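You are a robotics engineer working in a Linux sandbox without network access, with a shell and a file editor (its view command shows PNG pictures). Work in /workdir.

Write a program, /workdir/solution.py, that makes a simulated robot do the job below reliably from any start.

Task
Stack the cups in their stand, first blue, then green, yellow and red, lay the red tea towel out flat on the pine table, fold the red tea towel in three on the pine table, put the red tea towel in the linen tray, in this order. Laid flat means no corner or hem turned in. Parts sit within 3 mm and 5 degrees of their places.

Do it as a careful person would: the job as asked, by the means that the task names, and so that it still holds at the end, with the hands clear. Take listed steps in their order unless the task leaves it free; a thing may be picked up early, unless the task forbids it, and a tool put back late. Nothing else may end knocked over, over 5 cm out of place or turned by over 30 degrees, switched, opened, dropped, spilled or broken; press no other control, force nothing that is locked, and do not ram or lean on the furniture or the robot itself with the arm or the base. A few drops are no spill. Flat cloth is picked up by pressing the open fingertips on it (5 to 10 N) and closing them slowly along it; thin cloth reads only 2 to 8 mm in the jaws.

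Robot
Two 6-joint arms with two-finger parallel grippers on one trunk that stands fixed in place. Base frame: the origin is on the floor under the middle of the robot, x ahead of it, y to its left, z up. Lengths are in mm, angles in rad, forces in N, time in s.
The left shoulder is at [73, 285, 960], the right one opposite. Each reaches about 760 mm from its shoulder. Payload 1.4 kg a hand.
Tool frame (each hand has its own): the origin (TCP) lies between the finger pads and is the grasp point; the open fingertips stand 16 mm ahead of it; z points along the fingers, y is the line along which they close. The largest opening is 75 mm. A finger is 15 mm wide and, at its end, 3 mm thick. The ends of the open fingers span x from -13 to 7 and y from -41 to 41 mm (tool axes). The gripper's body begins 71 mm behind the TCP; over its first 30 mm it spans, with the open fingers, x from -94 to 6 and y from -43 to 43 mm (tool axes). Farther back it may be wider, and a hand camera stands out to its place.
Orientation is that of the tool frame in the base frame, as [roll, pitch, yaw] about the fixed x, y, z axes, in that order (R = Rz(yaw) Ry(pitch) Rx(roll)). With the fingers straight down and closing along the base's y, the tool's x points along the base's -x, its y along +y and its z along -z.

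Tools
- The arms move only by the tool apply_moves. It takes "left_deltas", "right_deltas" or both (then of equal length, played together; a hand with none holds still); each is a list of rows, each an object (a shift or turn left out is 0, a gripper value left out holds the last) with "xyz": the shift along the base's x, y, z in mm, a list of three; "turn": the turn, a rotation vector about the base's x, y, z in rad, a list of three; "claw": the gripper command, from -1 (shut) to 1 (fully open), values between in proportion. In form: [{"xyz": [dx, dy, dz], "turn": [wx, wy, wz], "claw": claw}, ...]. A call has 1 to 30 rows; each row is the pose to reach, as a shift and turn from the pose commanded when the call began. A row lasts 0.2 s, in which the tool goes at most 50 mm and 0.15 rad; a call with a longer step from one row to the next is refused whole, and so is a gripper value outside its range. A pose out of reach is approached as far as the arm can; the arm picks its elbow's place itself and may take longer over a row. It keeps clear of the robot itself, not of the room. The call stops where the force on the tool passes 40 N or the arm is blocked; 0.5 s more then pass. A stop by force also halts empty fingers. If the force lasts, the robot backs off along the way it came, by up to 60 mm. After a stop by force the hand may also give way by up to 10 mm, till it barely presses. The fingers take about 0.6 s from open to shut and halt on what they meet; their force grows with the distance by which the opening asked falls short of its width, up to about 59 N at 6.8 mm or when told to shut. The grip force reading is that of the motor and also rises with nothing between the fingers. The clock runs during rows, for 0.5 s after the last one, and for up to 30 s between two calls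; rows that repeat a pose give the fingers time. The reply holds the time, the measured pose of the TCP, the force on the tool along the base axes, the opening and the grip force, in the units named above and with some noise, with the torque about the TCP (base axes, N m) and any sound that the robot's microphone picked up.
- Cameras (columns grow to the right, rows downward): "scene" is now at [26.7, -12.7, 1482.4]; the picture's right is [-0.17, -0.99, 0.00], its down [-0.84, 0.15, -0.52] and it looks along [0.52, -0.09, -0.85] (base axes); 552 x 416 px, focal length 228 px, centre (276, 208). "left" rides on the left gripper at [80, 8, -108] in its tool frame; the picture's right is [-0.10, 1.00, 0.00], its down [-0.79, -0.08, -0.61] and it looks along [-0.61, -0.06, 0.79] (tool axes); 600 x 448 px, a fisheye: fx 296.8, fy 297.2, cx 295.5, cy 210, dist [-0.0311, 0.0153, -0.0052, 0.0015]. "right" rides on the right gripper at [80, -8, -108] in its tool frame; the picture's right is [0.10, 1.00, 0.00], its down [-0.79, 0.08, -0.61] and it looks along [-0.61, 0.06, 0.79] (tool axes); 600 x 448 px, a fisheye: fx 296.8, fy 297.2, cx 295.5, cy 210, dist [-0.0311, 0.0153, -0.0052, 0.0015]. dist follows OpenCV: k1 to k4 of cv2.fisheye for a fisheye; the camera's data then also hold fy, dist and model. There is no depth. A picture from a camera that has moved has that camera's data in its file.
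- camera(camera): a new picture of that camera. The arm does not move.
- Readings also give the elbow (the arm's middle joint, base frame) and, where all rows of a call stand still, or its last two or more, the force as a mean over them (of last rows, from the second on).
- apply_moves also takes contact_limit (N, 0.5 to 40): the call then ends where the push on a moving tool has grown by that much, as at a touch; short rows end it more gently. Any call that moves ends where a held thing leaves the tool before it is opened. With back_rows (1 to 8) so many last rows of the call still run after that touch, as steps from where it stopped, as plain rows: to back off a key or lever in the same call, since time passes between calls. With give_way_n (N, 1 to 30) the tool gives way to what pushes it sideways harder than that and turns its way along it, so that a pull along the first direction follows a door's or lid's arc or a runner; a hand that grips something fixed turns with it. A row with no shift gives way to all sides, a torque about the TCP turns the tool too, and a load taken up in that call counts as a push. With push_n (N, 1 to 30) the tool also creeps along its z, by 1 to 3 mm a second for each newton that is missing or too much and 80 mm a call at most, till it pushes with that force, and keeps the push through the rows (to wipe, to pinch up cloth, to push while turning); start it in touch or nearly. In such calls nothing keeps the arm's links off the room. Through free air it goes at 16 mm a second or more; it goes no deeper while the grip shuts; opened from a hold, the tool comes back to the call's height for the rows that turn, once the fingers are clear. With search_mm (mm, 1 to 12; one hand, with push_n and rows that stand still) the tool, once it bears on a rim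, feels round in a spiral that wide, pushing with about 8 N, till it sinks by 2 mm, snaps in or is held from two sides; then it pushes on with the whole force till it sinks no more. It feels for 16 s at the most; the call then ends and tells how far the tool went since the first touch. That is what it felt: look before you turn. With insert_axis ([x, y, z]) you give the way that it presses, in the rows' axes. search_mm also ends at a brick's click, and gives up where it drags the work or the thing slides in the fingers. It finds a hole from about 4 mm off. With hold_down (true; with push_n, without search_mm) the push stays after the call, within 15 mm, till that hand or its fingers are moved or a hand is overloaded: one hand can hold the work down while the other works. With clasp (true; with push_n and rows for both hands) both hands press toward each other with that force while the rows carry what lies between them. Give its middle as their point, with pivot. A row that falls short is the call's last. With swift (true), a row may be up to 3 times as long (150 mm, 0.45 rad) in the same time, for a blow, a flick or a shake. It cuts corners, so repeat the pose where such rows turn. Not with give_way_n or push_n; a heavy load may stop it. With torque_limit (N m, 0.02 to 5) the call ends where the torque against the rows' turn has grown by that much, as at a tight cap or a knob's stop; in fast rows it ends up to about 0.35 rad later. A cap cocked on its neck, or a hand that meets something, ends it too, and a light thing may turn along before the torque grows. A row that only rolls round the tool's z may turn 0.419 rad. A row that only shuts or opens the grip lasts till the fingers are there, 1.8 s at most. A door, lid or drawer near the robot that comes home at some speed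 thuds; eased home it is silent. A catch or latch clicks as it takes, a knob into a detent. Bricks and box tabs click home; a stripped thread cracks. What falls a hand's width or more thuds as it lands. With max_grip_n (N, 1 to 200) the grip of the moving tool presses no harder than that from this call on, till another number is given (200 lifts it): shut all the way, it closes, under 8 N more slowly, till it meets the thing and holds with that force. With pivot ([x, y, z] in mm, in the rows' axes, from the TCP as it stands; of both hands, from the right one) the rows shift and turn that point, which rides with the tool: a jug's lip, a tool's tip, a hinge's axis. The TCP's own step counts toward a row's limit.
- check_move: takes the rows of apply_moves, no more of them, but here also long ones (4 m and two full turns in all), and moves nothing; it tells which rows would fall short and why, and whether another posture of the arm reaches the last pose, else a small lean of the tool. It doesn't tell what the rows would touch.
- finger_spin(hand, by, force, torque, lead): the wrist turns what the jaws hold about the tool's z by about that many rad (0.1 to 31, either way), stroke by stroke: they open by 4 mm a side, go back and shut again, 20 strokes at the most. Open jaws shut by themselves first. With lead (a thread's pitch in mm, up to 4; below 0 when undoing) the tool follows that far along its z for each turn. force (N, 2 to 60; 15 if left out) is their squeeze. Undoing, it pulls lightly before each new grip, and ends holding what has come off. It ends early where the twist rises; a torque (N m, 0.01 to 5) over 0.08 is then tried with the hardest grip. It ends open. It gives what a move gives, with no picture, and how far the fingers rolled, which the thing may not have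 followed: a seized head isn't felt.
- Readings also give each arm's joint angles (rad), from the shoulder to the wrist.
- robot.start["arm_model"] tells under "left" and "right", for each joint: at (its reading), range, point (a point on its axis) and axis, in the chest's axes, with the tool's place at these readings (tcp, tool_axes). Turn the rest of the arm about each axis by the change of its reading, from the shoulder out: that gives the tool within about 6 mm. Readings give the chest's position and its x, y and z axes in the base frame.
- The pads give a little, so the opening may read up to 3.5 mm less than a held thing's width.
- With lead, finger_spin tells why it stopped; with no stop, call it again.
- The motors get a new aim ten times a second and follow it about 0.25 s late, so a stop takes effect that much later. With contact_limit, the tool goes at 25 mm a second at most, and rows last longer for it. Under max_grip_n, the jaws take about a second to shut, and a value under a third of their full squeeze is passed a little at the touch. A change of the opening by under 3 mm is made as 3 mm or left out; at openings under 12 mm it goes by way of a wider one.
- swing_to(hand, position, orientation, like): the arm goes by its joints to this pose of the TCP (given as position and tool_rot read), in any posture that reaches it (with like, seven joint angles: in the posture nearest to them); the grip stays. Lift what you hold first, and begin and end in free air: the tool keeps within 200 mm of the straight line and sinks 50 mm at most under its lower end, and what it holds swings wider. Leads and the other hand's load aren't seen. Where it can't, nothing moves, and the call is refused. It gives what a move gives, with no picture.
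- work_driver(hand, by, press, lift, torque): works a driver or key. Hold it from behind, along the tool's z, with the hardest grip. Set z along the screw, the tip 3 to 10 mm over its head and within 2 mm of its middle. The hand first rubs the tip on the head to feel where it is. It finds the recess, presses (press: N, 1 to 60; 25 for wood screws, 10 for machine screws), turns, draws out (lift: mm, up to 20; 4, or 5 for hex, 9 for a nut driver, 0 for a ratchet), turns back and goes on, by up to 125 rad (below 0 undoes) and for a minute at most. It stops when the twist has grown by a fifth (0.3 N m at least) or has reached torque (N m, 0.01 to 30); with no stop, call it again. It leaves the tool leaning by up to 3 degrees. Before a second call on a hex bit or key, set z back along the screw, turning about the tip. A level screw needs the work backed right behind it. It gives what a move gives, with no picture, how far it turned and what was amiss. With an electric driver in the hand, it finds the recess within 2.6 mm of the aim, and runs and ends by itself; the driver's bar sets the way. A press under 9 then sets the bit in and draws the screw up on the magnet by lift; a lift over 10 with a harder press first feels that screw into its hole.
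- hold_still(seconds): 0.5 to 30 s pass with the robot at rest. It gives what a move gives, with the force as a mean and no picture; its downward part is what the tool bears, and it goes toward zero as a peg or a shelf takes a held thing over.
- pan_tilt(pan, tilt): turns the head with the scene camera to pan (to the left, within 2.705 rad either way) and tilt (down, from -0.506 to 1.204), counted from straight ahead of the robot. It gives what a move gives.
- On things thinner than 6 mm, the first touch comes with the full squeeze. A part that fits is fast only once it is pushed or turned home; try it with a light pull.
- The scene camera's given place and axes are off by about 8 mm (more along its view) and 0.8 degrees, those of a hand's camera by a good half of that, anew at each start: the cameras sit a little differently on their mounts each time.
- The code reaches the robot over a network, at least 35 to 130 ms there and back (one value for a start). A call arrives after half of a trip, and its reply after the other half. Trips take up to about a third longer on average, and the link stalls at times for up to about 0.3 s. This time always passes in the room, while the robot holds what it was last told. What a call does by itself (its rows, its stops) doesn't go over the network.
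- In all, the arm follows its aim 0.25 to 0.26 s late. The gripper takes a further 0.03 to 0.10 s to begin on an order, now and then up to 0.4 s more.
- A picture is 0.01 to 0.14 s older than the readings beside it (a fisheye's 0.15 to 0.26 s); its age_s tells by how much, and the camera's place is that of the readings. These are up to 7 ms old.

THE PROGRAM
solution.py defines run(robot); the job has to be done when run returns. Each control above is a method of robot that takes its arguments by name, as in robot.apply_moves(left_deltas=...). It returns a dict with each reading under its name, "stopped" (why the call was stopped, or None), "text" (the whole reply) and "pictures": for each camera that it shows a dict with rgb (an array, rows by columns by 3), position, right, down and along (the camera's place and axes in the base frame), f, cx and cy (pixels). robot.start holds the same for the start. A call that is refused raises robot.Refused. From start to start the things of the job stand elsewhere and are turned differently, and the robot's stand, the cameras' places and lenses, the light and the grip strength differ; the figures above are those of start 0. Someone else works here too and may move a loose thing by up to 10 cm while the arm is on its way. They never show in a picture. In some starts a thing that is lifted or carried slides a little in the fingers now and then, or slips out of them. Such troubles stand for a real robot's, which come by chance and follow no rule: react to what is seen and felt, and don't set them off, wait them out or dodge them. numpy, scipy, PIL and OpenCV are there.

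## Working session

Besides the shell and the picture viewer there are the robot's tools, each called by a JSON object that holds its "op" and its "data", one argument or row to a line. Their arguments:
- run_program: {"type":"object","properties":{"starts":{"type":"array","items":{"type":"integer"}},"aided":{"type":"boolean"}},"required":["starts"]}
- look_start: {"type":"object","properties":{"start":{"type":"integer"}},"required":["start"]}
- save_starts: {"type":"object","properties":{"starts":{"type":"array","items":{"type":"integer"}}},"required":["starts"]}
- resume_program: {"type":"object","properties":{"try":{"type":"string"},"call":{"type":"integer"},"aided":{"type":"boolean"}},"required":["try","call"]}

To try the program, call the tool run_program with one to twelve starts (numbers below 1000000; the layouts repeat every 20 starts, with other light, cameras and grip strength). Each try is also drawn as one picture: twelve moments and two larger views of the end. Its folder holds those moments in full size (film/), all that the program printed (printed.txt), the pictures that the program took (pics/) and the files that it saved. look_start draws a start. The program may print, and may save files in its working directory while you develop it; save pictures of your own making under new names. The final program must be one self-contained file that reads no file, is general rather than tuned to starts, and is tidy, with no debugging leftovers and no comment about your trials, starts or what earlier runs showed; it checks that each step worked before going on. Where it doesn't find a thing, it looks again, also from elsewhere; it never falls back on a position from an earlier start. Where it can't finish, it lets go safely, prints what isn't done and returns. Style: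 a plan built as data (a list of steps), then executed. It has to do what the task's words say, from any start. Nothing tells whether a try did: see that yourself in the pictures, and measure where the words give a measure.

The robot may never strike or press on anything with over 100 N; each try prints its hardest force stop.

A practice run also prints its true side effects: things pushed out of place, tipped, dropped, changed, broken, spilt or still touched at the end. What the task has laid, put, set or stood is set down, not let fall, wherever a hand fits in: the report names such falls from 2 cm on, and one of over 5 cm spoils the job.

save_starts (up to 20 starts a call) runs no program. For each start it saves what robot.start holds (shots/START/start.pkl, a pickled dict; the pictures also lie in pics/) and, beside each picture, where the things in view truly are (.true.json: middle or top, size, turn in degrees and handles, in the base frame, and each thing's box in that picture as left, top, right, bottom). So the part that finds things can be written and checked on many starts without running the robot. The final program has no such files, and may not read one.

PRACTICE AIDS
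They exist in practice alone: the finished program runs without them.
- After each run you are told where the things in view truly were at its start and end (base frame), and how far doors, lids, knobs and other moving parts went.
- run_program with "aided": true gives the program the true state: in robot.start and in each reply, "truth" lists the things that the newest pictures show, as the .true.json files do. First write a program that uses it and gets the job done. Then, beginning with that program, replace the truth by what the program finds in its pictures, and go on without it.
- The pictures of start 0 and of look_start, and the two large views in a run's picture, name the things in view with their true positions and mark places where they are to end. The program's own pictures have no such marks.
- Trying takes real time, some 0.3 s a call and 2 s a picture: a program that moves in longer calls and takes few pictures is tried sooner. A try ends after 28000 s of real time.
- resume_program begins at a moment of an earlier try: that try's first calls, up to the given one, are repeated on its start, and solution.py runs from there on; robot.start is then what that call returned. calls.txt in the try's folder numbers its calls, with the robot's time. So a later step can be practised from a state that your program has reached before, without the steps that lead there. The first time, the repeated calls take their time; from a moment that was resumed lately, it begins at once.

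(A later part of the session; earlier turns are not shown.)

{"op": "run_program", "data": {
  "starts": [100,102,103,104,105,106,111,113,116,119],
  "aided": true
}}

```text
start 100: the program ran to its end; ended at 530 s after 274 calls; force stops 0; side effects: none; picture: runs/031_start100/film.png
truly, at the start (base frame, mm): wire cup stand middle [656.0, -486.0, 815.0], turned 39.0 degrees; stacking cup middle [338.0, -213.0, 763.0], turned 86.0 degrees; stacking cup middle [354.0, -429.0, 771.0], turned -179.0 degrees; stacking cup middle [563.0, -304.0, 763.0], turned -60.0 degrees; stacking cup middle [481.0, -477.0, 771.0], turned -153.0 degrees; red tea towel middle [451.0, -102.0, 758.0], its own corners [[479.0, -13.0, 745.0], [389.0, -133.0, 741.0], [410.0, -197.0, 757.0], [550.0, -56.0, 742.0]], 22% lying open; linen tray top [480.0, 245.0, 746.0], turned -90.0 degrees; draining board middle [420.0, -491.0, 744.0], turned -99.0 degrees; linen tray middle [480.0, 245.0, 757.0], turned -90.0 degrees
truly, at the end (base frame, mm): wire cup stand middle [657.0, -487.0, 815.0], turned 39.0 degrees; stacking cup middle [650.0, -481.0, 769.0], turned 137.0 degrees; stacking cup middle [652.0, -480.0, 808.0], turned 128.0 degrees; stacking cup middle [653.0, -480.0, 847.0], turned 128.0 degrees; stacking cup middle [653.0, -479.0, 886.0], turned 128.0 degrees; red tea towel middle [473.0, 237.0, 750.0], its own corners [[620.0, 173.0, 760.0], [618.0, 318.0, 748.0], [336.0, 315.0, 747.0], [330.0, 166.0, 757.0]], 35% lying open; pine table top [515.0, -120.0, 740.0], turned -90.0 degrees; linen tray top [480.0, 247.0, 746.0], turned -90.0 degrees; door lever middle [189.0, 672.0, 1021.0], turned to -0.0 degrees (shut 0.0, open 40.0); draining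 board middle [420.0, -491.0, 744.0], turned -99.0 degrees; linen tray middle [480.0, 247.0, 757.0], turned -90.0 degrees; door middle [-100.0, 672.0, 999.0], turned to 0.0 degrees (shut 0.0, open 100.0)
truly, parts that move: door lever turns from 0 (shut) to 40 (open) degrees: -0 at the start, -0 to -0 on the way, -0 at the end; door turns from 0 (shut) to 100 (open) degrees: 0 at the start, 0 to 0 on the way, 0 at the end
undone []

start 102: the program ran to its end; ended at 1156 s after 638 calls; force stops 0; side effects: tea towel is still touched; picture: runs/031_start102/film.png
truly, at the start (base frame, mm): wire cup stand middle [507.0, -183.0, 815.0], turned 107.0 degrees; stacking cup middle [319.0, -455.0, 771.0], turned 127.0 degrees; stacking cup middle [600.0, -392.0, 763.0], turned -85.0 degrees; stacking cup middle [423.0, -471.0, 771.0], turned 23.0 degrees; stacking cup middle [335.0, -236.0, 763.0], turned 112.0 degrees; red tea towel middle [495.0, -53.0, 759.0], its own corners [[491.0, 53.0, 741.0], [442.0, -93.0, 742.0], [469.0, -147.0, 761.0], [581.0, -10.0, 741.0]], 19% lying open; linen tray top [480.0, 345.0, 746.0], turned -90.0 degrees; draining board middle [385.0, -407.0, 744.0], turned -94.0 degrees; linen tray middle [480.0, 345.0, 757.0], turned -90.0 degrees
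truly, at the end (base frame, mm): wire cup stand middle [558.0, -170.0, 815.0], turned 106.0 degrees; stacking cup middle [425.0, -34.0, 763.0], turned -141.0 degrees; stacking cup middle [600.0, -392.0, 763.0], turned -85.0 degrees; stacking cup middle [400.0, -351.0, 771.0], turned -163.0 degrees; red tea towel middle [566.0, 109.0, 1056.0], its own corners [[597.0, 28.0, 1237.0], [570.0, 146.0, 900.0], [567.0, 176.0, 806.0], [603.0, 189.0, 1238.0]], 10% lying open; pine table top [514.0, -20.0, 740.0], turned -90.0 degrees; linen tray top [480.0, 345.0, 746.0], turned -90.0 degrees
truly, parts that move: door lever turns from 0 (shut) to 40 (open) degrees: -0 at the start, -0 to -0 on the way, -0 at the end
Could not stack the blue cup: the blue cup could not be stacked
undone ['stack the blue cup', 'stack the green cup', 'stack the yellow cup', 'stack the red cup', 'lay the towel out flat', 'fold the towel in three', 'put the towel in the tray']
TIME LIMIT

start 103: the program ran to its end; ended at 1152 s after 772 calls; force stops 0; side effects: tea towel is still touched; picture: runs/031_start103/film.png
truly, at the start (base frame, mm): wire cup stand middle [585.0, -213.0, 815.0], turned 6.0 degrees; stacking cup middle [626.0, -438.0, 763.0], turned 98.0 degrees; stacking cup middle [317.0, -261.0, 771.0], turned 91.0 degrees; stacking cup middle [393.0, -275.0, 771.0], turned 79.0 degrees; stacking cup middle [342.0, -465.0, 766.0], turned -150.0 degrees; red tea towel middle [465.0, 46.0, 759.0], its own corners [[496.0, 134.0, 742.0], [419.0, 9.0, 741.0], [422.0, -50.0, 750.0], [565.0, 83.0, 741.0]], 21% lying open; linen tray top [480.0, 395.0, 746.0], turned -90.0 degrees; draining board middle [385.0, -348.0, 744.0], turned -93.0 degrees
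truly, at the end (base frame, mm): wire cup stand middle [587.0, -213.0, 815.0], turned 6.0 degrees; stacking cup middle [578.0, -214.0, 769.0], turned -175.0 degrees; stacking cup middle [397.0, -206.0, 761.0], turned -40.0 degrees; stacking cup middle [400.0, -338.0, 771.0], turned -163.0 degrees; stacking cup middle [342.0, -465.0, 766.0], turned -150.0 degrees; red tea towel middle [445.0, 136.0, 1104.0], its own corners [[439.0, 106.0, 879.0], [412.0, 160.0, 1225.0], [389.0, 138.0, 1240.0], [456.0, 90.0, 896.0]], 8% lying open; pine table top [515.0, 30.0, 740.0], turned -90.0 degrees; linen tray top [480.0, 395.0, 746.0], turned -90.0 degrees; draining board middle [385.0, -348.0, 744.0], turned -93.0 degrees
truly, parts that move: door lever turns from 0 (shut) to 40 (open) degrees: -0 at the start, -0 to -0 on the way, -0 at the end
Could not stack the green cup: the green cup could not be stacked
undone ['stack the green cup', 'stack the yellow cup', 'stack the red cup', 'lay the towel out flat', 'fold the towel in three', 'put the towel in the tray']
TIME LIMIT

start 104: the program ran to its end; ended at 1152 s after 598 calls; force stops 0; side effects: tea towel on the floor; picture: runs/031_start104/film.png
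truly, at the start (base frame, mm): wire cup stand middle [653.0, -339.0, 815.0], turned 175.0 degrees; stacking cup middle [337.0, -196.0, 763.0], turned 143.0 degrees; stacking cup middle [446.0, -375.0, 771.0], turned 102.0 degrees; stacking cup middle [488.0, -266.0, 766.0], turned 36.0 degrees; stacking cup middle [353.0, -466.0, 771.0], turned -88.0 degrees; red tea towel middle [476.0, -12.0, 760.0], its own corners [[496.0, 87.0, 741.0], [420.0, -32.0, 741.0], [436.0, -106.0, 757.0], [564.0, 36.0, 741.0]], 20% lying open; pine table top [514.0, -20.0, 740.0], turned -90.0 degrees; linen tray top [480.0, 345.0, 746.0], turned -90.0 degrees; draining board middle [388.0, -377.0, 744.0], turned -91.0 degrees; linen tray middle [480.0, 345.0, 757.0], turned -90.0 degrees
truly, at the end (base frame, mm): wire cup stand middle [657.0, -338.0, 815.0], turned 172.0 degrees; stacking cup middle [647.0, -335.0, 769.0], turned 169.0 degrees; stacking cup middle [649.0, -335.0, 808.0], turned 169.0 degrees; stacking cup middle [648.0, -335.0, 847.0], turned 170.0 degrees; stacking cup middle [650.0, -336.0, 886.0], turned 170.0 degrees; red tea towel middle [325.0, 8.0, 8.0], its own corners [[463.0, 96.0, 1.0], [401.0, 160.0, 1.0], [220.0, 89.0, 28.0], [325.0, -7.0, 1.0]], 43% lying open; pine table top [514.0, -20.0, 740.0], turned -90.0 degrees; linen tray top [480.0, 345.0, 746.0], turned -90.0 degrees; draining board middle [388.0, -377.0, 744.0], turned -91.0 degrees; linen tray middle [480.0, 345.0, 757.0], turned -90.0 degrees
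truly, parts that move: door lever turns from 0 (shut) to 40 (open) degrees: -0 at the start, -0 to -0 on the way, -0 at the end
TIME LIMIT

start 105: the program ran to its end; ended at 774 s after 401 calls; force stops 0; side effects: none; picture: runs/031_start105/film.png
truly, at the start (base frame, mm): wire cup stand middle [583.0, -280.0, 815.0], turned -155.0 degrees; stacking cup middle [470.0, -340.0, 763.0], turned 113.0 degrees; stacking cup middle [521.0, -453.0, 763.0], turned 26.0 degrees; stacking cup middle [347.0, -243.0, 771.0], turned -148.0 degrees; stacking cup middle [355.0, -410.0, 771.0], turned 168.0 degrees; red tea towel middle [482.0, -101.0, 759.0], its own corners [[526.0, -7.0, 745.0], [411.0, -110.0, 742.0], [418.0, -186.0, 750.0], [580.0, -92.0, 741.0]], 24% lying open; linen tray top [430.0, 295.0, 746.0], turned -90.0 degrees; draining board middle [358.0, -326.0, 744.0], turned -98.0 degrees; linen tray middle [430.0, 295.0, 757.0], turned -90.0 degrees
truly, at the end (base frame, mm): wire cup stand middle [587.0, -280.0, 815.0], turned -154.0 degrees; stacking cup middle [579.0, -284.0, 769.0], turned -155.0 degrees; stacking cup middle [581.0, -284.0, 808.0], turned -155.0 degrees; stacking cup middle [580.0, -284.0, 847.0], turned -155.0 degrees; stacking cup middle [580.0, -284.0, 886.0], turned -154.0 degrees; red tea towel middle [420.0, 292.0, 752.0], its own corners [[302.0, 367.0, 754.0], [284.0, 221.0, 757.0], [571.0, 232.0, 762.0], [550.0, 350.0, 749.0]], 33% lying open; pine table top [464.0, -70.0, 740.0], turned -90.0 degrees; linen tray top [430.0, 295.0, 746.0], turned -90.0 degrees; draining board middle [358.0, -326.0, 744.0], turned -98.0 degrees; linen tray middle [430.0, 295.0, 757.0], turned -90.0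 degrees
truly, parts that move: door lever turns from 0 (shut) to 40 (open) degrees: -0 at the start, -0 to -0 on the way, -0 at the end
undone []

start 106: the program ran to its end; ended at 691 s after 351 calls; force stops 0; side effects: none; picture: runs/031_start106/film.png
truly, at the start (base frame, mm): wire cup stand middle [649.0, -268.0, 815.0], turned 66.0 degrees; stacking cup middle [502.0, -448.0, 769.0], turned -170.0 degrees; stacking cup middle [476.0, -196.0, 763.0], turned -94.0 degrees; stacking cup middle [365.0, -250.0, 763.0], turned 12.0 degrees; stacking cup middle [327.0, -461.0, 771.0], turned -47.0 degrees; red tea towel middle [455.0, 44.0, 759.0], its own corners [[442.0, 134.0, 741.0], [408.0, -15.0, 741.0], [466.0, -57.0, 771.0], [538.0, 122.0, 741.0]], 23% lying open; pine table top [514.0, -20.0, 740.0], turned -90.0 degrees; linen tray top [480.0, 345.0, 746.0], turned -90.0 degrees; draining board middle [394.0, -392.0, 744.0], turned -84.0 degrees; linen tray middle [480.0, 345.0, 757.0], turned -90.0 degrees
truly, at the end (base frame, mm): wire cup stand middle [649.0, -268.0, 815.0], turned 66.0 degrees; stacking cup middle [641.0, -263.0, 769.0], turned 145.0 degrees; stacking cup middle [641.0, -265.0, 808.0], turned 155.0 degrees; stacking cup middle [642.0, -264.0, 847.0], turned 155.0 degrees; stacking cup middle [643.0, -265.0, 886.0], turned 155.0 degrees; red tea towel middle [478.0, 332.0, 752.0], its own corners [[613.0, 279.0, 771.0], [615.0, 381.0, 754.0], [339.0, 411.0, 747.0], [337.0, 269.0, 761.0]], 33% lying open; pine table top [514.0, -20.0, 740.0], turned -90.0 degrees; linen tray top [480.0, 345.0, 746.0], turned -90.0 degrees; draining board middle [394.0, -392.0, 744.0], turned -84.0 degrees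; linen tray middle [480.0, 345.0, 757.0], turned -90.0 degrees
truly, parts that move: door lever turns from 0 (shut) to 40 (open) degrees: -0 at the start, -0 to -0 on the way, -0 at the end
undone []

start 111: the program ran to its end; ended at 1059 s after 505 calls; force stops 3, the hardest at 46 N; side effects: linen tray was pushed out of place; linen tray is still touched; tea towel is still touched; picture: runs/031_start111/film.png
truly, at the start (base frame, mm): wire cup stand middle [675.0, -100.0, 815.0], turned 167.0 degrees; stacking cup middle [679.0, -258.0, 763.0], turned 97.0 degrees; stacking cup middle [577.0, -351.0, 763.0], turned 8.0 degrees; stacking cup middle [503.0, -226.0, 771.0], turned 22.0 degrees; stacking cup middle [372.0, -207.0, 771.0], turned 22.0 degrees; red tea towel middle [480.0, 133.0, 758.0], its own corners [[474.0, 227.0, 741.0], [431.0, 89.0, 742.0], [471.0, 36.0, 758.0], [564.0, 210.0, 742.0]], 21% lying open; pine table top [515.0, 80.0, 740.0], turned -90.0 degrees; linen tray top [480.0, 445.0, 746.0], turned -90.0 degrees; draining board middle [418.0, -288.0, 744.0], turned -112.0 degrees
truly, at the end (base frame, mm): wire cup stand middle [676.0, -113.0, 815.0], turned 179.0 degrees; stacking cup middle [667.0, -114.0, 769.0], turned -172.0 degrees; stacking cup middle [668.0, -112.0, 808.0], turned 178.0 degrees; stacking cup middle [668.0, -112.0, 847.0], turned 177.0 degrees; stacking cup middle [668.0, -113.0, 886.0], turned 177.0 degrees; red tea towel middle [470.0, 61.0, 742.0], its own corners [[677.0, 172.0, 763.0], [259.0, 133.0, 742.0], [246.0, -77.0, 738.0], [691.0, -71.0, 741.0]], 84% lying open; pine table top [515.0, 80.0, 740.0], turned -90.0 degrees; linen tray top [570.0, 332.0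, 746.0], turned -88.0 degrees; linen tray middle [570.0, 332.0, 757.0], turned -88.0 degrees; draining board middle [418.0, -288.0, 744.0], turned -112.0 degrees
truly, parts that move: door lever turns from 0 (shut) to 40 (open) degrees: -0 at the start, -0 to -0 on the way, -0 at the end
Could not lay the towel out flat: the right hand cannot reach [645. -52. 771.]
Could not clear the hands: the right hand cannot reach [645. -52. 771.]
undone ['lay the towel out flat', 'fold the towel in three', 'put the towel in the tray']

start 113: the program ran to its end; ended at 1151 s after 623 calls; force stops 0; side effects: none; picture: runs/031_start113/film.png
truly, at the start (base frame, mm): wire cup stand middle [613.0, -238.0, 815.0], turned 66.0 degrees; stacking cup middle [478.0, -339.0, 771.0], turned -104.0 degrees; stacking cup middle [368.0, -303.0, 771.0], turned 18.0 degrees; stacking cup middle [442.0, -195.0, 763.0], turned 138.0 degrees; stacking cup middle [388.0, -487.0, 767.0], turned -165.0 degrees; red tea towel middle [517.0, 10.0, 759.0], its own corners [[528.0, 118.0, 741.0], [457.0, -12.0, 742.0], [483.0, -83.0, 755.0], [610.0, 30.0, 741.0]], 20% lying open; linen tray top [530.0, 345.0, 746.0], turned -90.0 degrees; draining board middle [445.0, -375.0, 744.0], turned -90.0 degrees
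truly, at the end (base frame, mm): wire cup stand middle [614.0, -239.0, 815.0], turned 66.0 degrees; stacking cup middle [605.0, -235.0, 769.0], turned 157.0 degrees; stacking cup middle [607.0, -236.0, 808.0], turned 156.0 degrees; stacking cup middle [607.0, -236.0, 847.0], turned 157.0 degrees; stacking cup middle [607.0, -236.0, 886.0], turned 156.0 degrees; red tea towel middle [374.0, 161.0, 738.0], its own corners [[444.0, -82.0, 755.0], [435.0, 303.0, 747.0], [309.0, 324.0, 605.0], [523.0, 139.0, 741.0]], 40% lying open; pine table top [564.0, -20.0, 740.0], turned -90.0 degrees; linen tray top [558.0, 349.0, 746.0], turned -89.0 degrees; linen tray middle [558.0, 349.0, 757.0], turned -89.0 degrees; draining board middle [445.0, -375.0, 744.0], turned -90.0 degrees
truly, parts that move: door lever turns from 0 (shut) to 40 (open) degrees: -0 at the start, -0 to -0 on the way, -0 at the end; door turns from 0 (shut) to 100 (open) degrees: 0 at the start, 0 to 0 on the way, 0 at the end
TIME LIMIT

start 116: the program ran to its end; ended at 583 s after 293 calls; force stops 0; side effects: none; picture: runs/031_start116/film.png
truly, at the start (base frame, mm): wire cup stand middle [527.0, -200.0, 815.0], turned -34.0 degrees; stacking cup middle [570.0, -445.0, 763.0], turned 174.0 degrees; stacking cup middle [327.0, -292.0, 771.0], turned 33.0 degrees; stacking cup middle [600.0, -325.0, 763.0], turned 151.0 degrees; stacking cup middle [332.0, -505.0, 767.0], turned -5.0 degrees; red tea towel middle [522.0, -39.0, 759.0], its own corners [[515.0, 51.0, 741.0], [475.0, -89.0, 741.0], [523.0, -140.0, 755.0], [576.0, 18.0, 741.0]], 21% lying open; pine table top [514.0, -20.0, 740.0], turned -90.0 degrees; linen tray top [480.0, 345.0, 746.0],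 turned -90.0 degrees; draining board middle [400.0, -387.0, 744.0], turned -90.0 degrees; linen tray middle [480.0, 345.0, 757.0], turned -90.0 degrees
truly, at the end (base frame, mm): wire cup stand middle [527.0, -200.0, 815.0], turned -34.0 degrees; stacking cup middle [520.0, -209.0, 769.0], turned -125.0 degrees; stacking cup middle [521.0, -208.0, 808.0], turned -125.0 degrees; stacking cup middle [520.0, -207.0, 847.0], turned -126.0 degrees; stacking cup middle [521.0, -206.0, 886.0], turned -126.0 degrees; red tea towel middle [496.0, 339.0, 750.0], its own corners [[635.0, 258.0, 759.0], [638.0, 436.0, 747.0], [407.0, 434.0, 748.0], [347.0, 257.0, 747.0]], 39% lying open; pine table top [514.0, -20.0, 740.0], turned -90.0 degrees; linen tray top [480.0, 346.0, 746.0], turned -90.0 degrees; draining board middle [400.0, -387.0, 744.0], turned -90.0 degrees; linen tray middle [480.0, 346.0, 757.0], turned -90.0 degrees
truly, parts that move: door lever turns from 0 (shut) to 40 (open) degrees: -0 at the start, -0 to -0 on the way, -0 at the end
undone []

start 119: the program ran to its end; ended at 1154 s after 593 calls; force stops 0; side effects: tea towel is still touched; picture: runs/031_start119/film.png
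truly, at the start (base frame, mm): wire cup stand middle [723.0, -147.0, 815.0], turned -68.0 degrees; stacking cup middle [439.0, -391.0, 766.0], turned -61.0 degrees; stacking cup middle [372.0, -240.0, 771.0], turned -7.0 degrees; stacking cup middle [465.0, -195.0, 771.0], turned 91.0 degrees; stacking cup middle [333.0, -349.0, 767.0], turned 117.0 degrees; red tea towel middle [563.0, -15.0, 760.0], its own corners [[623.0, 65.0, 741.0], [501.0, -11.0, 741.0], [490.0, -76.0, 756.0], [671.0, -4.0, 741.0]], 23% lying open; pine table top [565.0, 30.0, 740.0], turned -90.0 degrees; linen tray top [530.0, 395.0, 746.0], turned -90.0 degrees; draining board middle [440.0, -273.0, 744.0], turned -91.0 degrees
truly, at the end (base frame, mm): wire cup stand middle [724.0, -147.0, 815.0], turned -67.0 degrees; stacking cup middle [715.0, -151.0, 769.0], turned -158.0 degrees; stacking cup middle [715.0, -150.0, 808.0], turned -159.0 degrees; stacking cup middle [714.0, -149.0, 847.0], turned -158.0 degrees; stacking cup middle [715.0, -150.0, 886.0], turned -153.0 degrees; red tea towel middle [385.0, 107.0, 1038.0], its own corners [[430.0, 186.0, 1239.0], [405.0, 233.0, 857.0], [388.0, -4.0, 818.0], [426.0, 36.0, 1173.0]], 13% lying open; pine table top [565.0, 30.0, 740.0], turned -90.0 degrees; linen tray top [530.0, 395.0, 746.0], turned -90.0 degrees
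truly, parts that move: door lever turns from 0 (shut) to 40 (open) degrees: -0 at the start, -0 to -0 on the way, -0 at the end
Could not stack the red cup: not to be seen: stand
undone ['stack the red cup', 'lay the towel out flat', 'fold the towel in three', 'put the towel in the tray']
TIME LIMIT
```

```bash
cd /workdir; wc -l src/*.py; ls runs | tail -15; cat dev/build.sh; cat dev/e14.py; cat dev/harness.py
```

```text
   146 src/a_geometry.py
   176 src/b_view.py
   239 src/c_calibration.py
   423 src/d_things.py
   112 src/e_room.py
   173 src/f_motion.py
   161 src/g_worker.py
   323 src/h_cups.py
   223 src/i_pinching.py
    65 src/j_outline.py
   364 src/k_towel.py
    55 src/l_plan.py
  2460 total
026_start29
027_start29
028_start29
029_start29
030_start29
031_start100
031_start102
031_start103
031_start104
031_start105
031_start106
031_start111
031_start113
031_start116
031_start119
#!/bin/bash
# build.sh experiment.py... : sources + harness + experiment
cd /workdir; cat src/[a-y]*.py dev/harness.py "$@" > solution.py; python3 -m py_compile solution.py && wc -l solution.py
def run(robot):
    spy,w=begin(robot); spy.limit=1150
    def f():
        plan=make_plan(w); undone=execute(plan); print('undone',undone)
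        if len(undone)>3 and w.room and w.room.stand and w.room.tray: print('undone',execute(plan[5:]))
    guarded(spy,f)

import pickle as _pk, os as _os, copy as _copy, sys as _sys, traceback as _tb
np.set_printoptions(precision=2,suppress=True,linewidth=200)
SPY=[None]
def _plain(x):
    if isinstance(x,(Body,Slab)): return (type(x).__name__,{k:_plain(v) for k,v in x.__dict__.items()})
    if isinstance(x,dict): return {k:_plain(v) for k,v in x.items()}
    return _copy.deepcopy(x)
def _unplain(x):
    if isinstance(x,tuple) and len(x)==2 and isinstance(x[0],str) and x[0] in('Body','Slab','Cup'): return globals()[x[0]](**x[1])
    if isinstance(x,dict): return {k:_unplain(v) for k,v in x.items()}
    return x
class Spy:
    """dev only: records every call, and the worker's state after it"""
    def __init__(s,robot):
        s._r=robot; s.start=robot.start; s.Refused=robot.Refused; s.log=open('log.pk2','wb'); _pk.dump((0,'start',{},robot.start),s.log); s.limit=1e9; s.n=0; s.truth=robot.start.get('truth'); s.w=None; s.states={}; s.extra={}
        SPY[0]=s; s.file=open('trace.txt','w'); s.clock=0
    def snap(s):
        w=s.w
        if w is None or w.room is None: return
        s.states[s.n]=dict(cal=_plain(w.rig.calibration.__dict__),arms={h:_plain({k:v for k,v in a.__dict__.items() if k!='calibration'}) for h,a in w.arms.items()},
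            room=_plain({k:v for k,v in w.room.__dict__.items() if k not in('grid','heap')}),heap=tuple(i.astype(np.int16) for i in np.nonzero(w.room.heap))+(w.room.heap[w.room.heap>0].astype(np.uint8),),extra=_plain(s.extra))
    def __getattr__(s,name):
        f=getattr(s._r,name)
        def call(**kw):
            s.snap(); s.n+=1
            
            if s.clock>s.limit: raise KeyboardInterrupt
            r=f(**kw); _pk.dump((s.n,name,kw,r),s.log); s.clock=r.get('clock',s.clock)
            if r.get('truth') and r.get('pictures'): s.truth=r['truth']
            if r.get('stopped'): trace('[stopped]',r['stopped'][:150])
            return r
        return call
    def save(s):
        s.snap(); s.log.close(); _pk.dump(s.states,open('states.pkl','wb')); s.file.close()
        if s.w and s.w.room: _pk.dump((s.w.rig.calibration.__dict__,s.w.room.table.__dict__),open('cal2.pkl','wb'))
def begin(robot,run=None,call=None):
    spy=Spy(robot)
    if run: spy.start=_pk.load(open('/workdir/runs/013_start12/log.pkl','rb'))[0][2] if 'left_position' not in robot.start else robot.start
    w=spy.w=Worker(spy)
    if run:
        st=_pk.load(open('/workdir/runs/%s/states.pkl'%run,'rb'))[call]; spy.n=call; spy.extra=_unplain(st['extra'])
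        w.rig.calibration.__dict__.update(st['cal'])
        for h in HANDS: w.arms[h].__dict__.update(st['arms'][h])
        room=_unplain(st['room']); w.room=Room(room['table']); w.room.__dict__.update(room); w.room.heap[st['heap'][:2]]=st['heap'][2]
    return spy,w
def guarded(spy,f):
    try: f()
    except Failure as e: print('FAIL',e); trace('FAIL',e)
    except KeyboardInterrupt: print('TIME LIMIT'); trace('FAIL','time limit')
    except Exception: print(_tb.format_exc()[-1500:])
    finally:
        import resource; trace('END','MB',resource.getrusage(resource.RUSAGE_SELF).ru_maxrss//1024,'cpu',resource.getrusage(resource.RUSAGE_SELF).ru_utime); spy.save()
def T(name): return [t for t in SPY[0].truth or [] if name in t['name']]
def err(rig,h):
    a=rig.arms[h]; p,R=a.pose; g,G=a.pose_at(a.goal)
    return 'pos %s err %s rot %s F %s open %.1f'%(p.round(1),(p-g).round(1),np.degrees(turn_of(R@G.T)).round(1),a.force,a.opening)
def _dots(im,px,col,s=1,o=(0,0),r=1):
    for u in (np.asarray(px).reshape(-1,2)-o+.5)*s-.5:
        if np.all(np.abs(u)<5000): cv2.circle(im,tuple(np.round(u*8).astype(int)),int(r*8),col,-1,cv2.LINE_AA,3)
def _b(b): return '%s y%.0f t%.1f m%.2f'%(b.position.round(1),np.degrees(b.yaw),np.degrees(b.tilt),b.match)
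def trace(tag,*a):
    n=SPY[0].n if SPY[0] else 0
    views=[x for x in a if isinstance(x,View)]
    print(n,'%.0fs'%SPY[0].clock,tag,*[_b(x) if isinstance(x,Body) else (str(x.round(1)).replace('\n','') if isinstance(x,np.ndarray) else round(x,2) if isinstance(x,float) else x) for x in a if not isinstance(x,View)],file=SPY[0].file,flush=True)
    if views and tag in('see','both'):
        v=views[0]; im=cv2.resize(v.rgb[...,::-1],None,fx=2,fy=2,interpolation=cv2.INTER_CUBIC); B=[x for x in a if isinstance(x,Body)]
        _dots(im,outline(v,B[1].world(CUP_BODY),40)[1],(255,255,255),2); _dots(im,v.project(B[1].world(HANDLE_LINE)),(255,0,255),2); _dots(im,v.project(B[1].world(CUP_MOUTH[::3])),(255,255,0),2)
        if tag=='both': _dots(im,v.project(B[3].world(wire_points(np.arange(151,0,-10.)))),(255,0,255),2); _dots(im,v.project(B[3].world(STAND_DISC[:48:2])),(255,0,0),2)
        cv2.imwrite('t%03d_%s.jpg'%(n,tag),im[:600,200:1000])
START=int((_os.getcwd().split('start')[-1]).split('_')[0]) if 'start' in _os.getcwd() else int(_os.environ.get('V',0))
FAKE='fake' in _sys.argv[0]
def truth_text():
    t=T('towel') if SPY[0] else None
    if not t: return ''
    t=t[0]; c=np.array(t['own_corners'],float)
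    return 'TRUE %.2f top %d %s sides %s'%(t['lies_open'],t['top_z'],str(c.round().astype(int).tolist()).replace(' ',''),length(c-np.roll(c,-1,0)).round().astype(int))
```

```bash
cd /workdir; cat src/k_towel.py
```

```text
# ---------------------------------------------------------------- spreading, folding and putting away the towel

TOWEL_LENGTH, TOWEL_WIDTH = 2 * TOWEL_HALF
PACKET_HALF = TOWEL_HALF / [3, 1]
HANG_Z, NEAREST_X, CROWN_YAW = TOUCH_Z + 490, 240.0, deg(20)
PINCH_OPENING, PINCH_FORCE, SMOOTH_FORCE = 46.0, 9.0, 4.0
CREASE_INSET, CREASE_BACK, RIB_OPENING, RIB_AHEAD = 30.0, 19.0, 75.0, 14.0


@dataclass
class Corner:
    """A corner of the towel's outline, the way out of it, and where and how to pinch beside it."""
    tip: np.ndarray
    outward: np.ndarray
    inset: np.ndarray
    yaw: float
    feed: np.ndarray = None


class Launderer:
    """Works on the towel in the lane between the tray and the stand, its length pointing ahead."""

    def __init__(self, worker):
        self.worker, self.rig, self.hands = worker, worker.rig, Pincher(worker)
        self.near = self.middle = None
        self.doubted = False

    @property
    def room(self):
        return self.worker.room

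    def find_lane(self):
        """The table's near edge, and the middle of a lane that keeps off the tray and the stand."""
        room = self.room
        self.hands.mind_room()
        self.near = room.table.centre[0] - TABLE_HALF[0] + 4
        heights, middles = room.heights({"towel"}, 0.0), np.arange(-200.0, 250.0, 4.0)
        things = (heights > TABLE_Z + 3) & (room.table.outside(room.grid) < -5) & (room.grid[..., 0] > MOUNT_FRONT)
        gaps = np.abs(room.grid[things][:, 1] - middles[:, None]) - TOWEL_HALF[1]
        tall = gaps[:, heights[things] > TRAY_TOP].min(1, initial=np.inf)
        cost = 4 * np.maximum(26 - gaps.min(1), 0) + 3 * np.maximum(45 - tall, 0) + np.maximum(105 - tall, 0)
        self.middle = middles[(cost + 0.1 * np.abs(middles)).argmin()]

    def place(self, ahead, left, height):
        """A point given from the middle of the lane's near end."""
        return np.array([self.near + ahead, self.middle + left, TOUCH_Z + height])

    def in_lane(self, span, *path):
        """Stages for both hands in the lane, from pairs of x and height."""
        return [abreast(self.place(x - self.near, 0, height), span) for x, height in path]

    def outline(self, view, area):
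        outline = Outline(view, area, [cup.world(CUP_HULL) for colour, cup in self.room.all_cups().items() if colour == "red"])
        return None if outline.border is None else outline

    def survey(self, whole=True):
        """The towel as the scene camera sees it; with whole, the things round it are found anew too."""
        table, view = self.room.table, self.rig.look("scene")
        if whole:
            self.worker.follow_stock(view)
            self.find_lane()
        outline = self.outline(view, Slab(table.centre, table.yaw, table.half + 30, CLOTH_Z))
        if outline is None:
            raise Failure("the towel is not to be seen")
        self.room.heap[:] = 0
        self.room.heap[self.room.cells(outline.points)] = 70 if outline.size < 0.35 else 35
        trace("SURVEY", outline.size, 2 * outline.rectangle().half, outline.shortfall(TOWEL_HALF), outline.shortfall(PACKET_HALF), "lane", self.middle, truth_text())
        return outline

    def sharpen(self, hand, corner, doubt):
        """Measures a corner anew with a hand's camera; False if it is not within the doubt of its place."""
        outline = self.outline(self.rig.look(hand), Slab(corner.tip[:2], 0.0, np.full(2, doubt + 50), CLOTH_Z))
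        tip = outline and outline.extreme(corner.outward, corner.tip, doubt + 25)
        trace("sharpen", hand, corner.tip, None if tip is None else tip - corner.tip)
        if tip is None or length(tip - corner.tip) > doubt:
            return False
        corner.tip = tip
        return True

    def spots_for(self, corners, deeper=0.0):
        """Where to pinch beside the corners: a little farther in, if a hand has no room there."""
        def spot(corner, depth):
            return self.hands.on_floor(Spot(corner.tip + corner.inset - depth * corner.outward, corner.yaw))

        spots = {hand: spot(corner, deeper) for hand, corner in corners.items()}
        for hand, corner in corners.items():
            for depth in deeper + np.array([0, 8, 16, 28, 42]):
                spots[hand] = spot(corner, depth)
                if self.hands.can_pinch(hand, spots):
                    break
            else:
                raise Slip("the %s hand has no room to pinch" % hand)
        return spots

    def take(self, corners, opening=PINCH_OPENING, force=PINCH_FORCE):
        """Pinches the towel beside the corners, one for each hand; a miss is tried again farther in.
        Where a hand's camera does not bear a corner out, the scene camera is asked once more."""
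        missing = corners
        for tries in range(4):
            self.hands.hover(self.spots_for(missing))
            agreed = [self.sharpen(hand, corner, 25.0) for hand, corner in missing.items()]
            if not tries:
                self.doubted = not (all(agreed) or self.doubted)
                if self.doubted:
                    raise Slip("the towel is not where it was")
            feeds = {hand: corner.feed for hand, corner in missing.items() if corner.feed is not None}
            self.hands.pinch(self.spots_for(missing, 4.0 * tries), opening + 6 * tries, force + tries, feeds)
            missing = {hand: corner for hand, corner in corners.items() if hand not in self.hands.holders}
            if not missing:
                return
            self.hands.let_go(missing)
        raise Slip("the fingers do not catch the towel")

    def end_corners(self, outline, facing, inset=10.0):
        """The corners of the side that faces a heading, for both hands; None if it is no short hem."""
        first = outline.extreme(heading(facing - deg(45)))
        tips = sorted((first, outline.extreme(heading(facing + deg(45)), first, TOWEL_WIDTH + 40)), key=lambda tip: -tip[1])
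        across = unit(tips[0] - tips[1])
        yaw = wrap(bearing(across) - np.pi / 2)
        body = -heading(yaw) * np.sign(np.cos(yaw - facing))
        trace("end", np.degrees(facing), *tips, length(tips[0] - tips[1]), np.degrees([outline.angle(tip) for tip in tips]))
        if length(tips[0] - tips[1]) < 190 or max(map(outline.angle, tips)) > deg(140):
            return None
        return {hand: Corner(tip, unit(SIDE[hand] * across - body), inset * body - 24 * SIDE[hand] * across, yaw,
                             -SIDE[hand] * across) for hand, tip in zip(HANDS, tips)}

    def put_down(self):
        """Lays whatever the hands still hold in the lane, and takes them away."""
        hands = self.hands
        holders = hands.holding(hands.holders)
        idle = [hand for hand in hands.spots if hand not in holders]
        if idle:
            hands.let_go(idle)
            hands.park(idle)
        if holders:
            if max(hands.spots[hand].point[2] for hand in holders) > TOUCH_Z + 60:
                for point in (330, 0, 300), (130, 0, 35):
                    stage = abreast(self.place(*point), 200.0 * (len(holders) - 1))
                    hands.glide({hand: stage[hand] for hand in holders}, free=False)
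            hands.let_go(holders)
        hands.park()

    def take_anywhere(self, hand, outline):
        hands = self.hands
        spots = (hands.on_floor(Spot(point, -SIDE[hand] * deg(30))) for point in outline.inmost())
        spot = next((spot for spot in spots if hands.can_pinch(hand, {hand: spot})), None)
        for opening in (50.0, 65.0, 75.0) if spot else ():
            hands.hover({hand: spot})
            hands.pinch({hand: spot}, opening, 3.0 if outline.size < 0.3 else PINCH_FORCE)
            if hands.holders:
                return
            hands.let_go([hand])
        raise Slip("the fingers do not catch the towel")

    def shift_aside(self):
        """Lifts the heap and piles it up again on the free spot that is farthest to the left."""
        hands, room = self.hands, self.room
        outline = self.survey()
        spots = room.table.grid(10.0, 110.0).reshape(-1, 3)
        spots = spots[(room.heights({"towel"}, 100.0)[room.cells(spots)] <= TABLE_Z) & (spots[:, 0] < 540)]
        if not len(spots):
            raise Failure("there is no room to put the towel aside")
        spot = Spot(spots[(spots[:, 1] - 0.1 * np.abs(spots[:, 0] - self.near - 200)).argmax()])
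        try:
            self.take_anywhere("left", outline)
            hands.carry({"left": hands.spots["left"].at(330)}, {"left": spot.at(360)}, {"left": spot.at(45)})
            hands.let_go(["left"])
        finally:
            self.put_down()
        self.worker.search()

    def trail(self, holder, hang, last):
        """Drags the hanging towel over the table so that its lowest corner is left lying free."""
        side = SIDE[holder]
        start, end = self.place(75, -20 - side * 85, hang), self.place(380, 25 + side * 95, last)
        self.hands.carry({holder: Spot(self.place(170, 0, hang + 40))}, {holder: Spot(start + 30 * UP)}, step=26.0)
        self.hands.carry({holder: Spot(start)}, {holder: Spot(end)})
        return unit(level(start - end))

    def take_tail(self, hand, way):
        outline = self.survey(whole=False)
        tip = outline.extreme(way)
        outward = unit(tip - outline.around(tip, 70.0).mean(0))
        self.doubted = True
        self.take({hand: Corner(tip, outward, -20 * outward, bearing(-outward))})

    def lay_crown(self, outline):
        """Finds two opposite corners, each as the lowest when the towel hangs, and lays the towel
        down from them. It then lies doubled along its diagonal with a short hem free on the right."""
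        hands = self.hands
        self.take_anywhere("left", outline)
        way = self.trail("left", 370, 70)
        hands.let_go(["left"])
        hands.park(["left"])
        holder = "right"
        self.take_tail(holder, way)
        for _ in range(3):
            self.take_tail(OTHER[holder], self.trail(holder, 480, 190))
            hands.carry(abreast(self.place(220, 60, 400), 380, 0.0, deg(20)))
            span = hands.stretch(505)
            trace("DIAGONAL", span, truth_text())
            self.rig.look("scene")
            if span > 400:
                break
            side = SIDE[holder]
            hands.carry({holder: Spot(self.place(160, side * 150, 340)), OTHER[holder]: Spot(self.place(160, -side * 50, 500))})
            hands.let_go([holder])
            hands.park([holder])
            holder = OTHER[holder]
        else:
            raise Slip("no two opposite corners were found")
        end = self.place(min(205, 425 - self.near), -125, 14) + span / 2 * heading(CROWN_YAW + np.pi / 2)
        stages = [abreast(end + ahead * heading(CROWN_YAW) + height * UP, span, CROWN_YAW, deg(20))
                  for ahead, height in ((285, 300), (260, 235), (0, 0))]
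        stages[-1]["left"].point[2] = TRAY_TOP + 25
        hands.carry(*stages)
        hands.let_go(HANDS)

    def hang(self, x):
        """Lifts the towel clear of the table by the held hem, and draws that taut; returns its span."""
        span = self.hands.span()
        middle = (self.hands.spots["left"].point + self.hands.spots["right"].point) / 2
        self.hands.carry(*self.in_lane(span - 12, ((middle[0] + self.near + 250) / 2, 250), (x, HANG_Z - TOUCH_Z)), step=26.0)
        return self.hands.stretch(320) + 2

    def lay_toward(self, corners):
        """Hangs the towel by the corners and drags it toward the robot, so that its far end lies smooth."""
        self.take(corners)
        span, last = self.hang(590.0), max(NEAREST_X, self.near + 20)
        self.hands.carry(*self.in_lane(span, (650, 470), (last, 190), (last + 50, 14)))
        self.hands.let_go(HANDS)

    def lay_away(self, corners):
        """Hangs the towel by its far corners and lays it out, drawing it up over the table's edge."""
        wanted, reach = self.near + TOWEL_LENGTH + 12, self.farthest(TOWEL_WIDTH - 2 * PINCH_OPENING)
        inset = np.clip(wanted - reach, 10, 45)
        for corner in corners.values():
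            corner.inset = corner.inset - (inset - 10) * heading(corner.yaw)
        self.take(corners)
        span, far = self.hang(self.near + 90), min(wanted - inset, reach)
        trace("away", wanted, reach, inset, span)
        self.hands.carry(*self.in_lane(span, (self.near - 25, 470), (self.near - 15, 400), (self.near + 200, 200),
                                       (far - 70, 35), (far, 6)), step=18.0)
        self.hands.smooth_out({hand: heading(SIDE[hand] * np.pi / 2) for hand in HANDS}, 62.0, SMOOTH_FORCE)

    def farthest(self, span):
        """How far ahead both hands can bring their fingertips down with their elbows still bent."""
        for x in np.arange(770.0, 600.0, -5.0):
            spots = self.in_lane(span, (x, 0))[0]
            postures = [self.hands.posture(hand, spots) for hand in HANDS]
            if all(q is not None and q[2] > 0.72 for q in postures):
                return x
        return 600.0

    def lies_flat(self, outline):
        return outline.size > 0.92 and outline.shortfall(TOWEL_HALF) < 20

    def lies_folded(self, outline):
        return 0.29 < outline.size < 0.4 and outline.shortfall(PACKET_HALF) < 22

    def lies_in_tray(self, outline):
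        sides = np.sort(2 * outline.rectangle().half)
        trace("TRAY", self.room.tray.outside(outline.border).max(), sides, self.room.tray.local(outline.points.mean(0)))
        return self.room.tray.outside(outline.border).max() < 12 and 0.28 < outline.size < 0.42 and sides[1] > 260

    def spread(self):
        """Lays the towel by one end and then by the other, for the free end straightens as it hangs."""
        facing, lays = None, 0
        for _ in range(20):
            outline = self.survey()
            if self.lies_flat(outline):
                return
            corners = facing is not None and lays < 6 and outline.size > 0.3 and self.end_corners(outline, facing)
            try:
                if corners:
                    lays += 1
                    trace("DO", "away" if facing == 0 else "toward")
                    self.lay_away(corners) if facing == 0 else self.lay_toward(corners)
                    facing = np.pi if facing == 0 else 0
                else:
                    facing, lays = CROWN_YAW - deg(56), 0
                    self.lay_crown(outline)
                self.hands.park()
            except Slip as slip:
                trace("SLIP", slip)
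                self.put_down()
        raise Failure("the towel does not lie flat")

    def fold(self):
        """Pinches a crease across the towel a third of the way along, draws the towel back within
        easy reach, and lays the crease on the far hem, which leaves three layers."""
        hands, outline = self.hands, self.survey()
        if not self.lies_flat(outline):
            raise Slip("the towel does not lie flat")
        towel = outline.rectangle()
        ahead, left = heading(towel.yaw), heading(towel.yaw + np.pi / 2)

        def corner(hand, x, end, along):
            side = SIDE[hand]
            return Corner(towel.world([x, side * towel.half[1]]), unit(end * ahead + side * left),
                          along * ahead - CREASE_INSET * side * left, towel.yaw + np.pi / 2)

        self.take({hand: corner(hand, -towel.half[0], -1, towel.half[0] * 2 / 3) for hand in HANDS})
        span = hands.span()
        far = max(self.near + 190, 470.0) - towel.centre[0]

        def stage(back, height):
            return abreast(towel.world([far - back, 0], TOUCH_Z + height), span, towel.yaw, turn=np.pi / 2)

        hands.carry({hand: spot.by(-30 * ahead).at(150) for hand, spot in hands.spots.items()}, stage(190, 160), step=16.0)
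        self.rig.look("scene")
        ends = {hand: corner(hand, far, 1, 0.0) for hand in HANDS}
        for hand in HANDS:
            self.sharpen(hand, ends[hand], 45.0)
        trace("far", truth_text())
        hem = ends["left"].tip - ends["right"].tip
        middle, yaw = (ends["left"].tip + ends["right"].tip) / 2, bearing(hem) - np.pi / 2
        hands.carry(*[abreast(at_height(middle - back * heading(yaw), TOUCH_Z + height), span, yaw, turn=np.pi / 2)
                      for back, height in ((150, 100), (80, 50), (CREASE_BACK + 10, 18), (CREASE_BACK, 8))], step=14.0)
        trace("laid", *[err(self.rig, hand) for hand in HANDS])
        self.rig.look("left")
        hands.let_go(HANDS, 26.0)
        hands.park()
        if not self.lies_folded(self.survey()):
            raise Slip("the towel is not folded in three")

    def carry_packet(self, packet):
        """Pinches a rib across the folded towel's left end, and lays the towel lengthwise into the tray."""
        hands = self.hands
        ahead, left, inset = heading(packet.yaw), heading(packet.yaw + np.pi / 2), RIB_OPENING / 2 + 6
        rib = Corner(packet.world(packet.half), unit(ahead + left), (RIB_AHEAD - packet.half[0]) * ahead - inset * left, packet.yaw)
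        self.take({"left": rib}, RIB_OPENING, PINCH_FORCE + 5)
        hang = 2 * packet.half[1] - inset - RIB_OPENING / 2
        hands.carry({"left": Spot(packet.world([0, 30], TOUCH_Z + 160), packet.yaw)},
                    {"left": Spot(packet.world([0, -20], TOUCH_Z + hang + 60), packet.yaw)}, step=18.0)
        self.worker.follow_stock(self.rig.look("scene"))
        tray = self.room.tray
        last = packet.half[1] - hang + 16

        def over(x, height):
            point = tray.world([x, 6.0], TOUCH_Z + height)
            return {"left": Spot(point, tray.yaw + np.pi / 2, np.clip((point[0] + 0.7 * height - 480) / 260, 0, 1.3))}

        hands.carry(over(0, hang + 60), over(last + hang + 34, hang + 55))
        self.rig.look("scene")
        hands.carry(over(last + hang + 14, hang + 10), over(last + 56, 72), over(last + 88, 14), over(last + 2, 10), step=16.0)
        hands.smooth_out({"left": -1.3 * heading(tray.yaw)}, RIB_OPENING, 3.0)
        hands.park()

    def put_away(self):
        for _ in range(4):
            outline = self.survey()
            if self.lies_in_tray(outline):
                return
            if not self.lies_folded(outline):
                break
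            try:
                self.carry_packet(outline.rectangle())
            except Slip as slip:
                trace("SLIP", slip)
                self.put_down()
        raise Slip("the towel does not lie folded in the tray")
```

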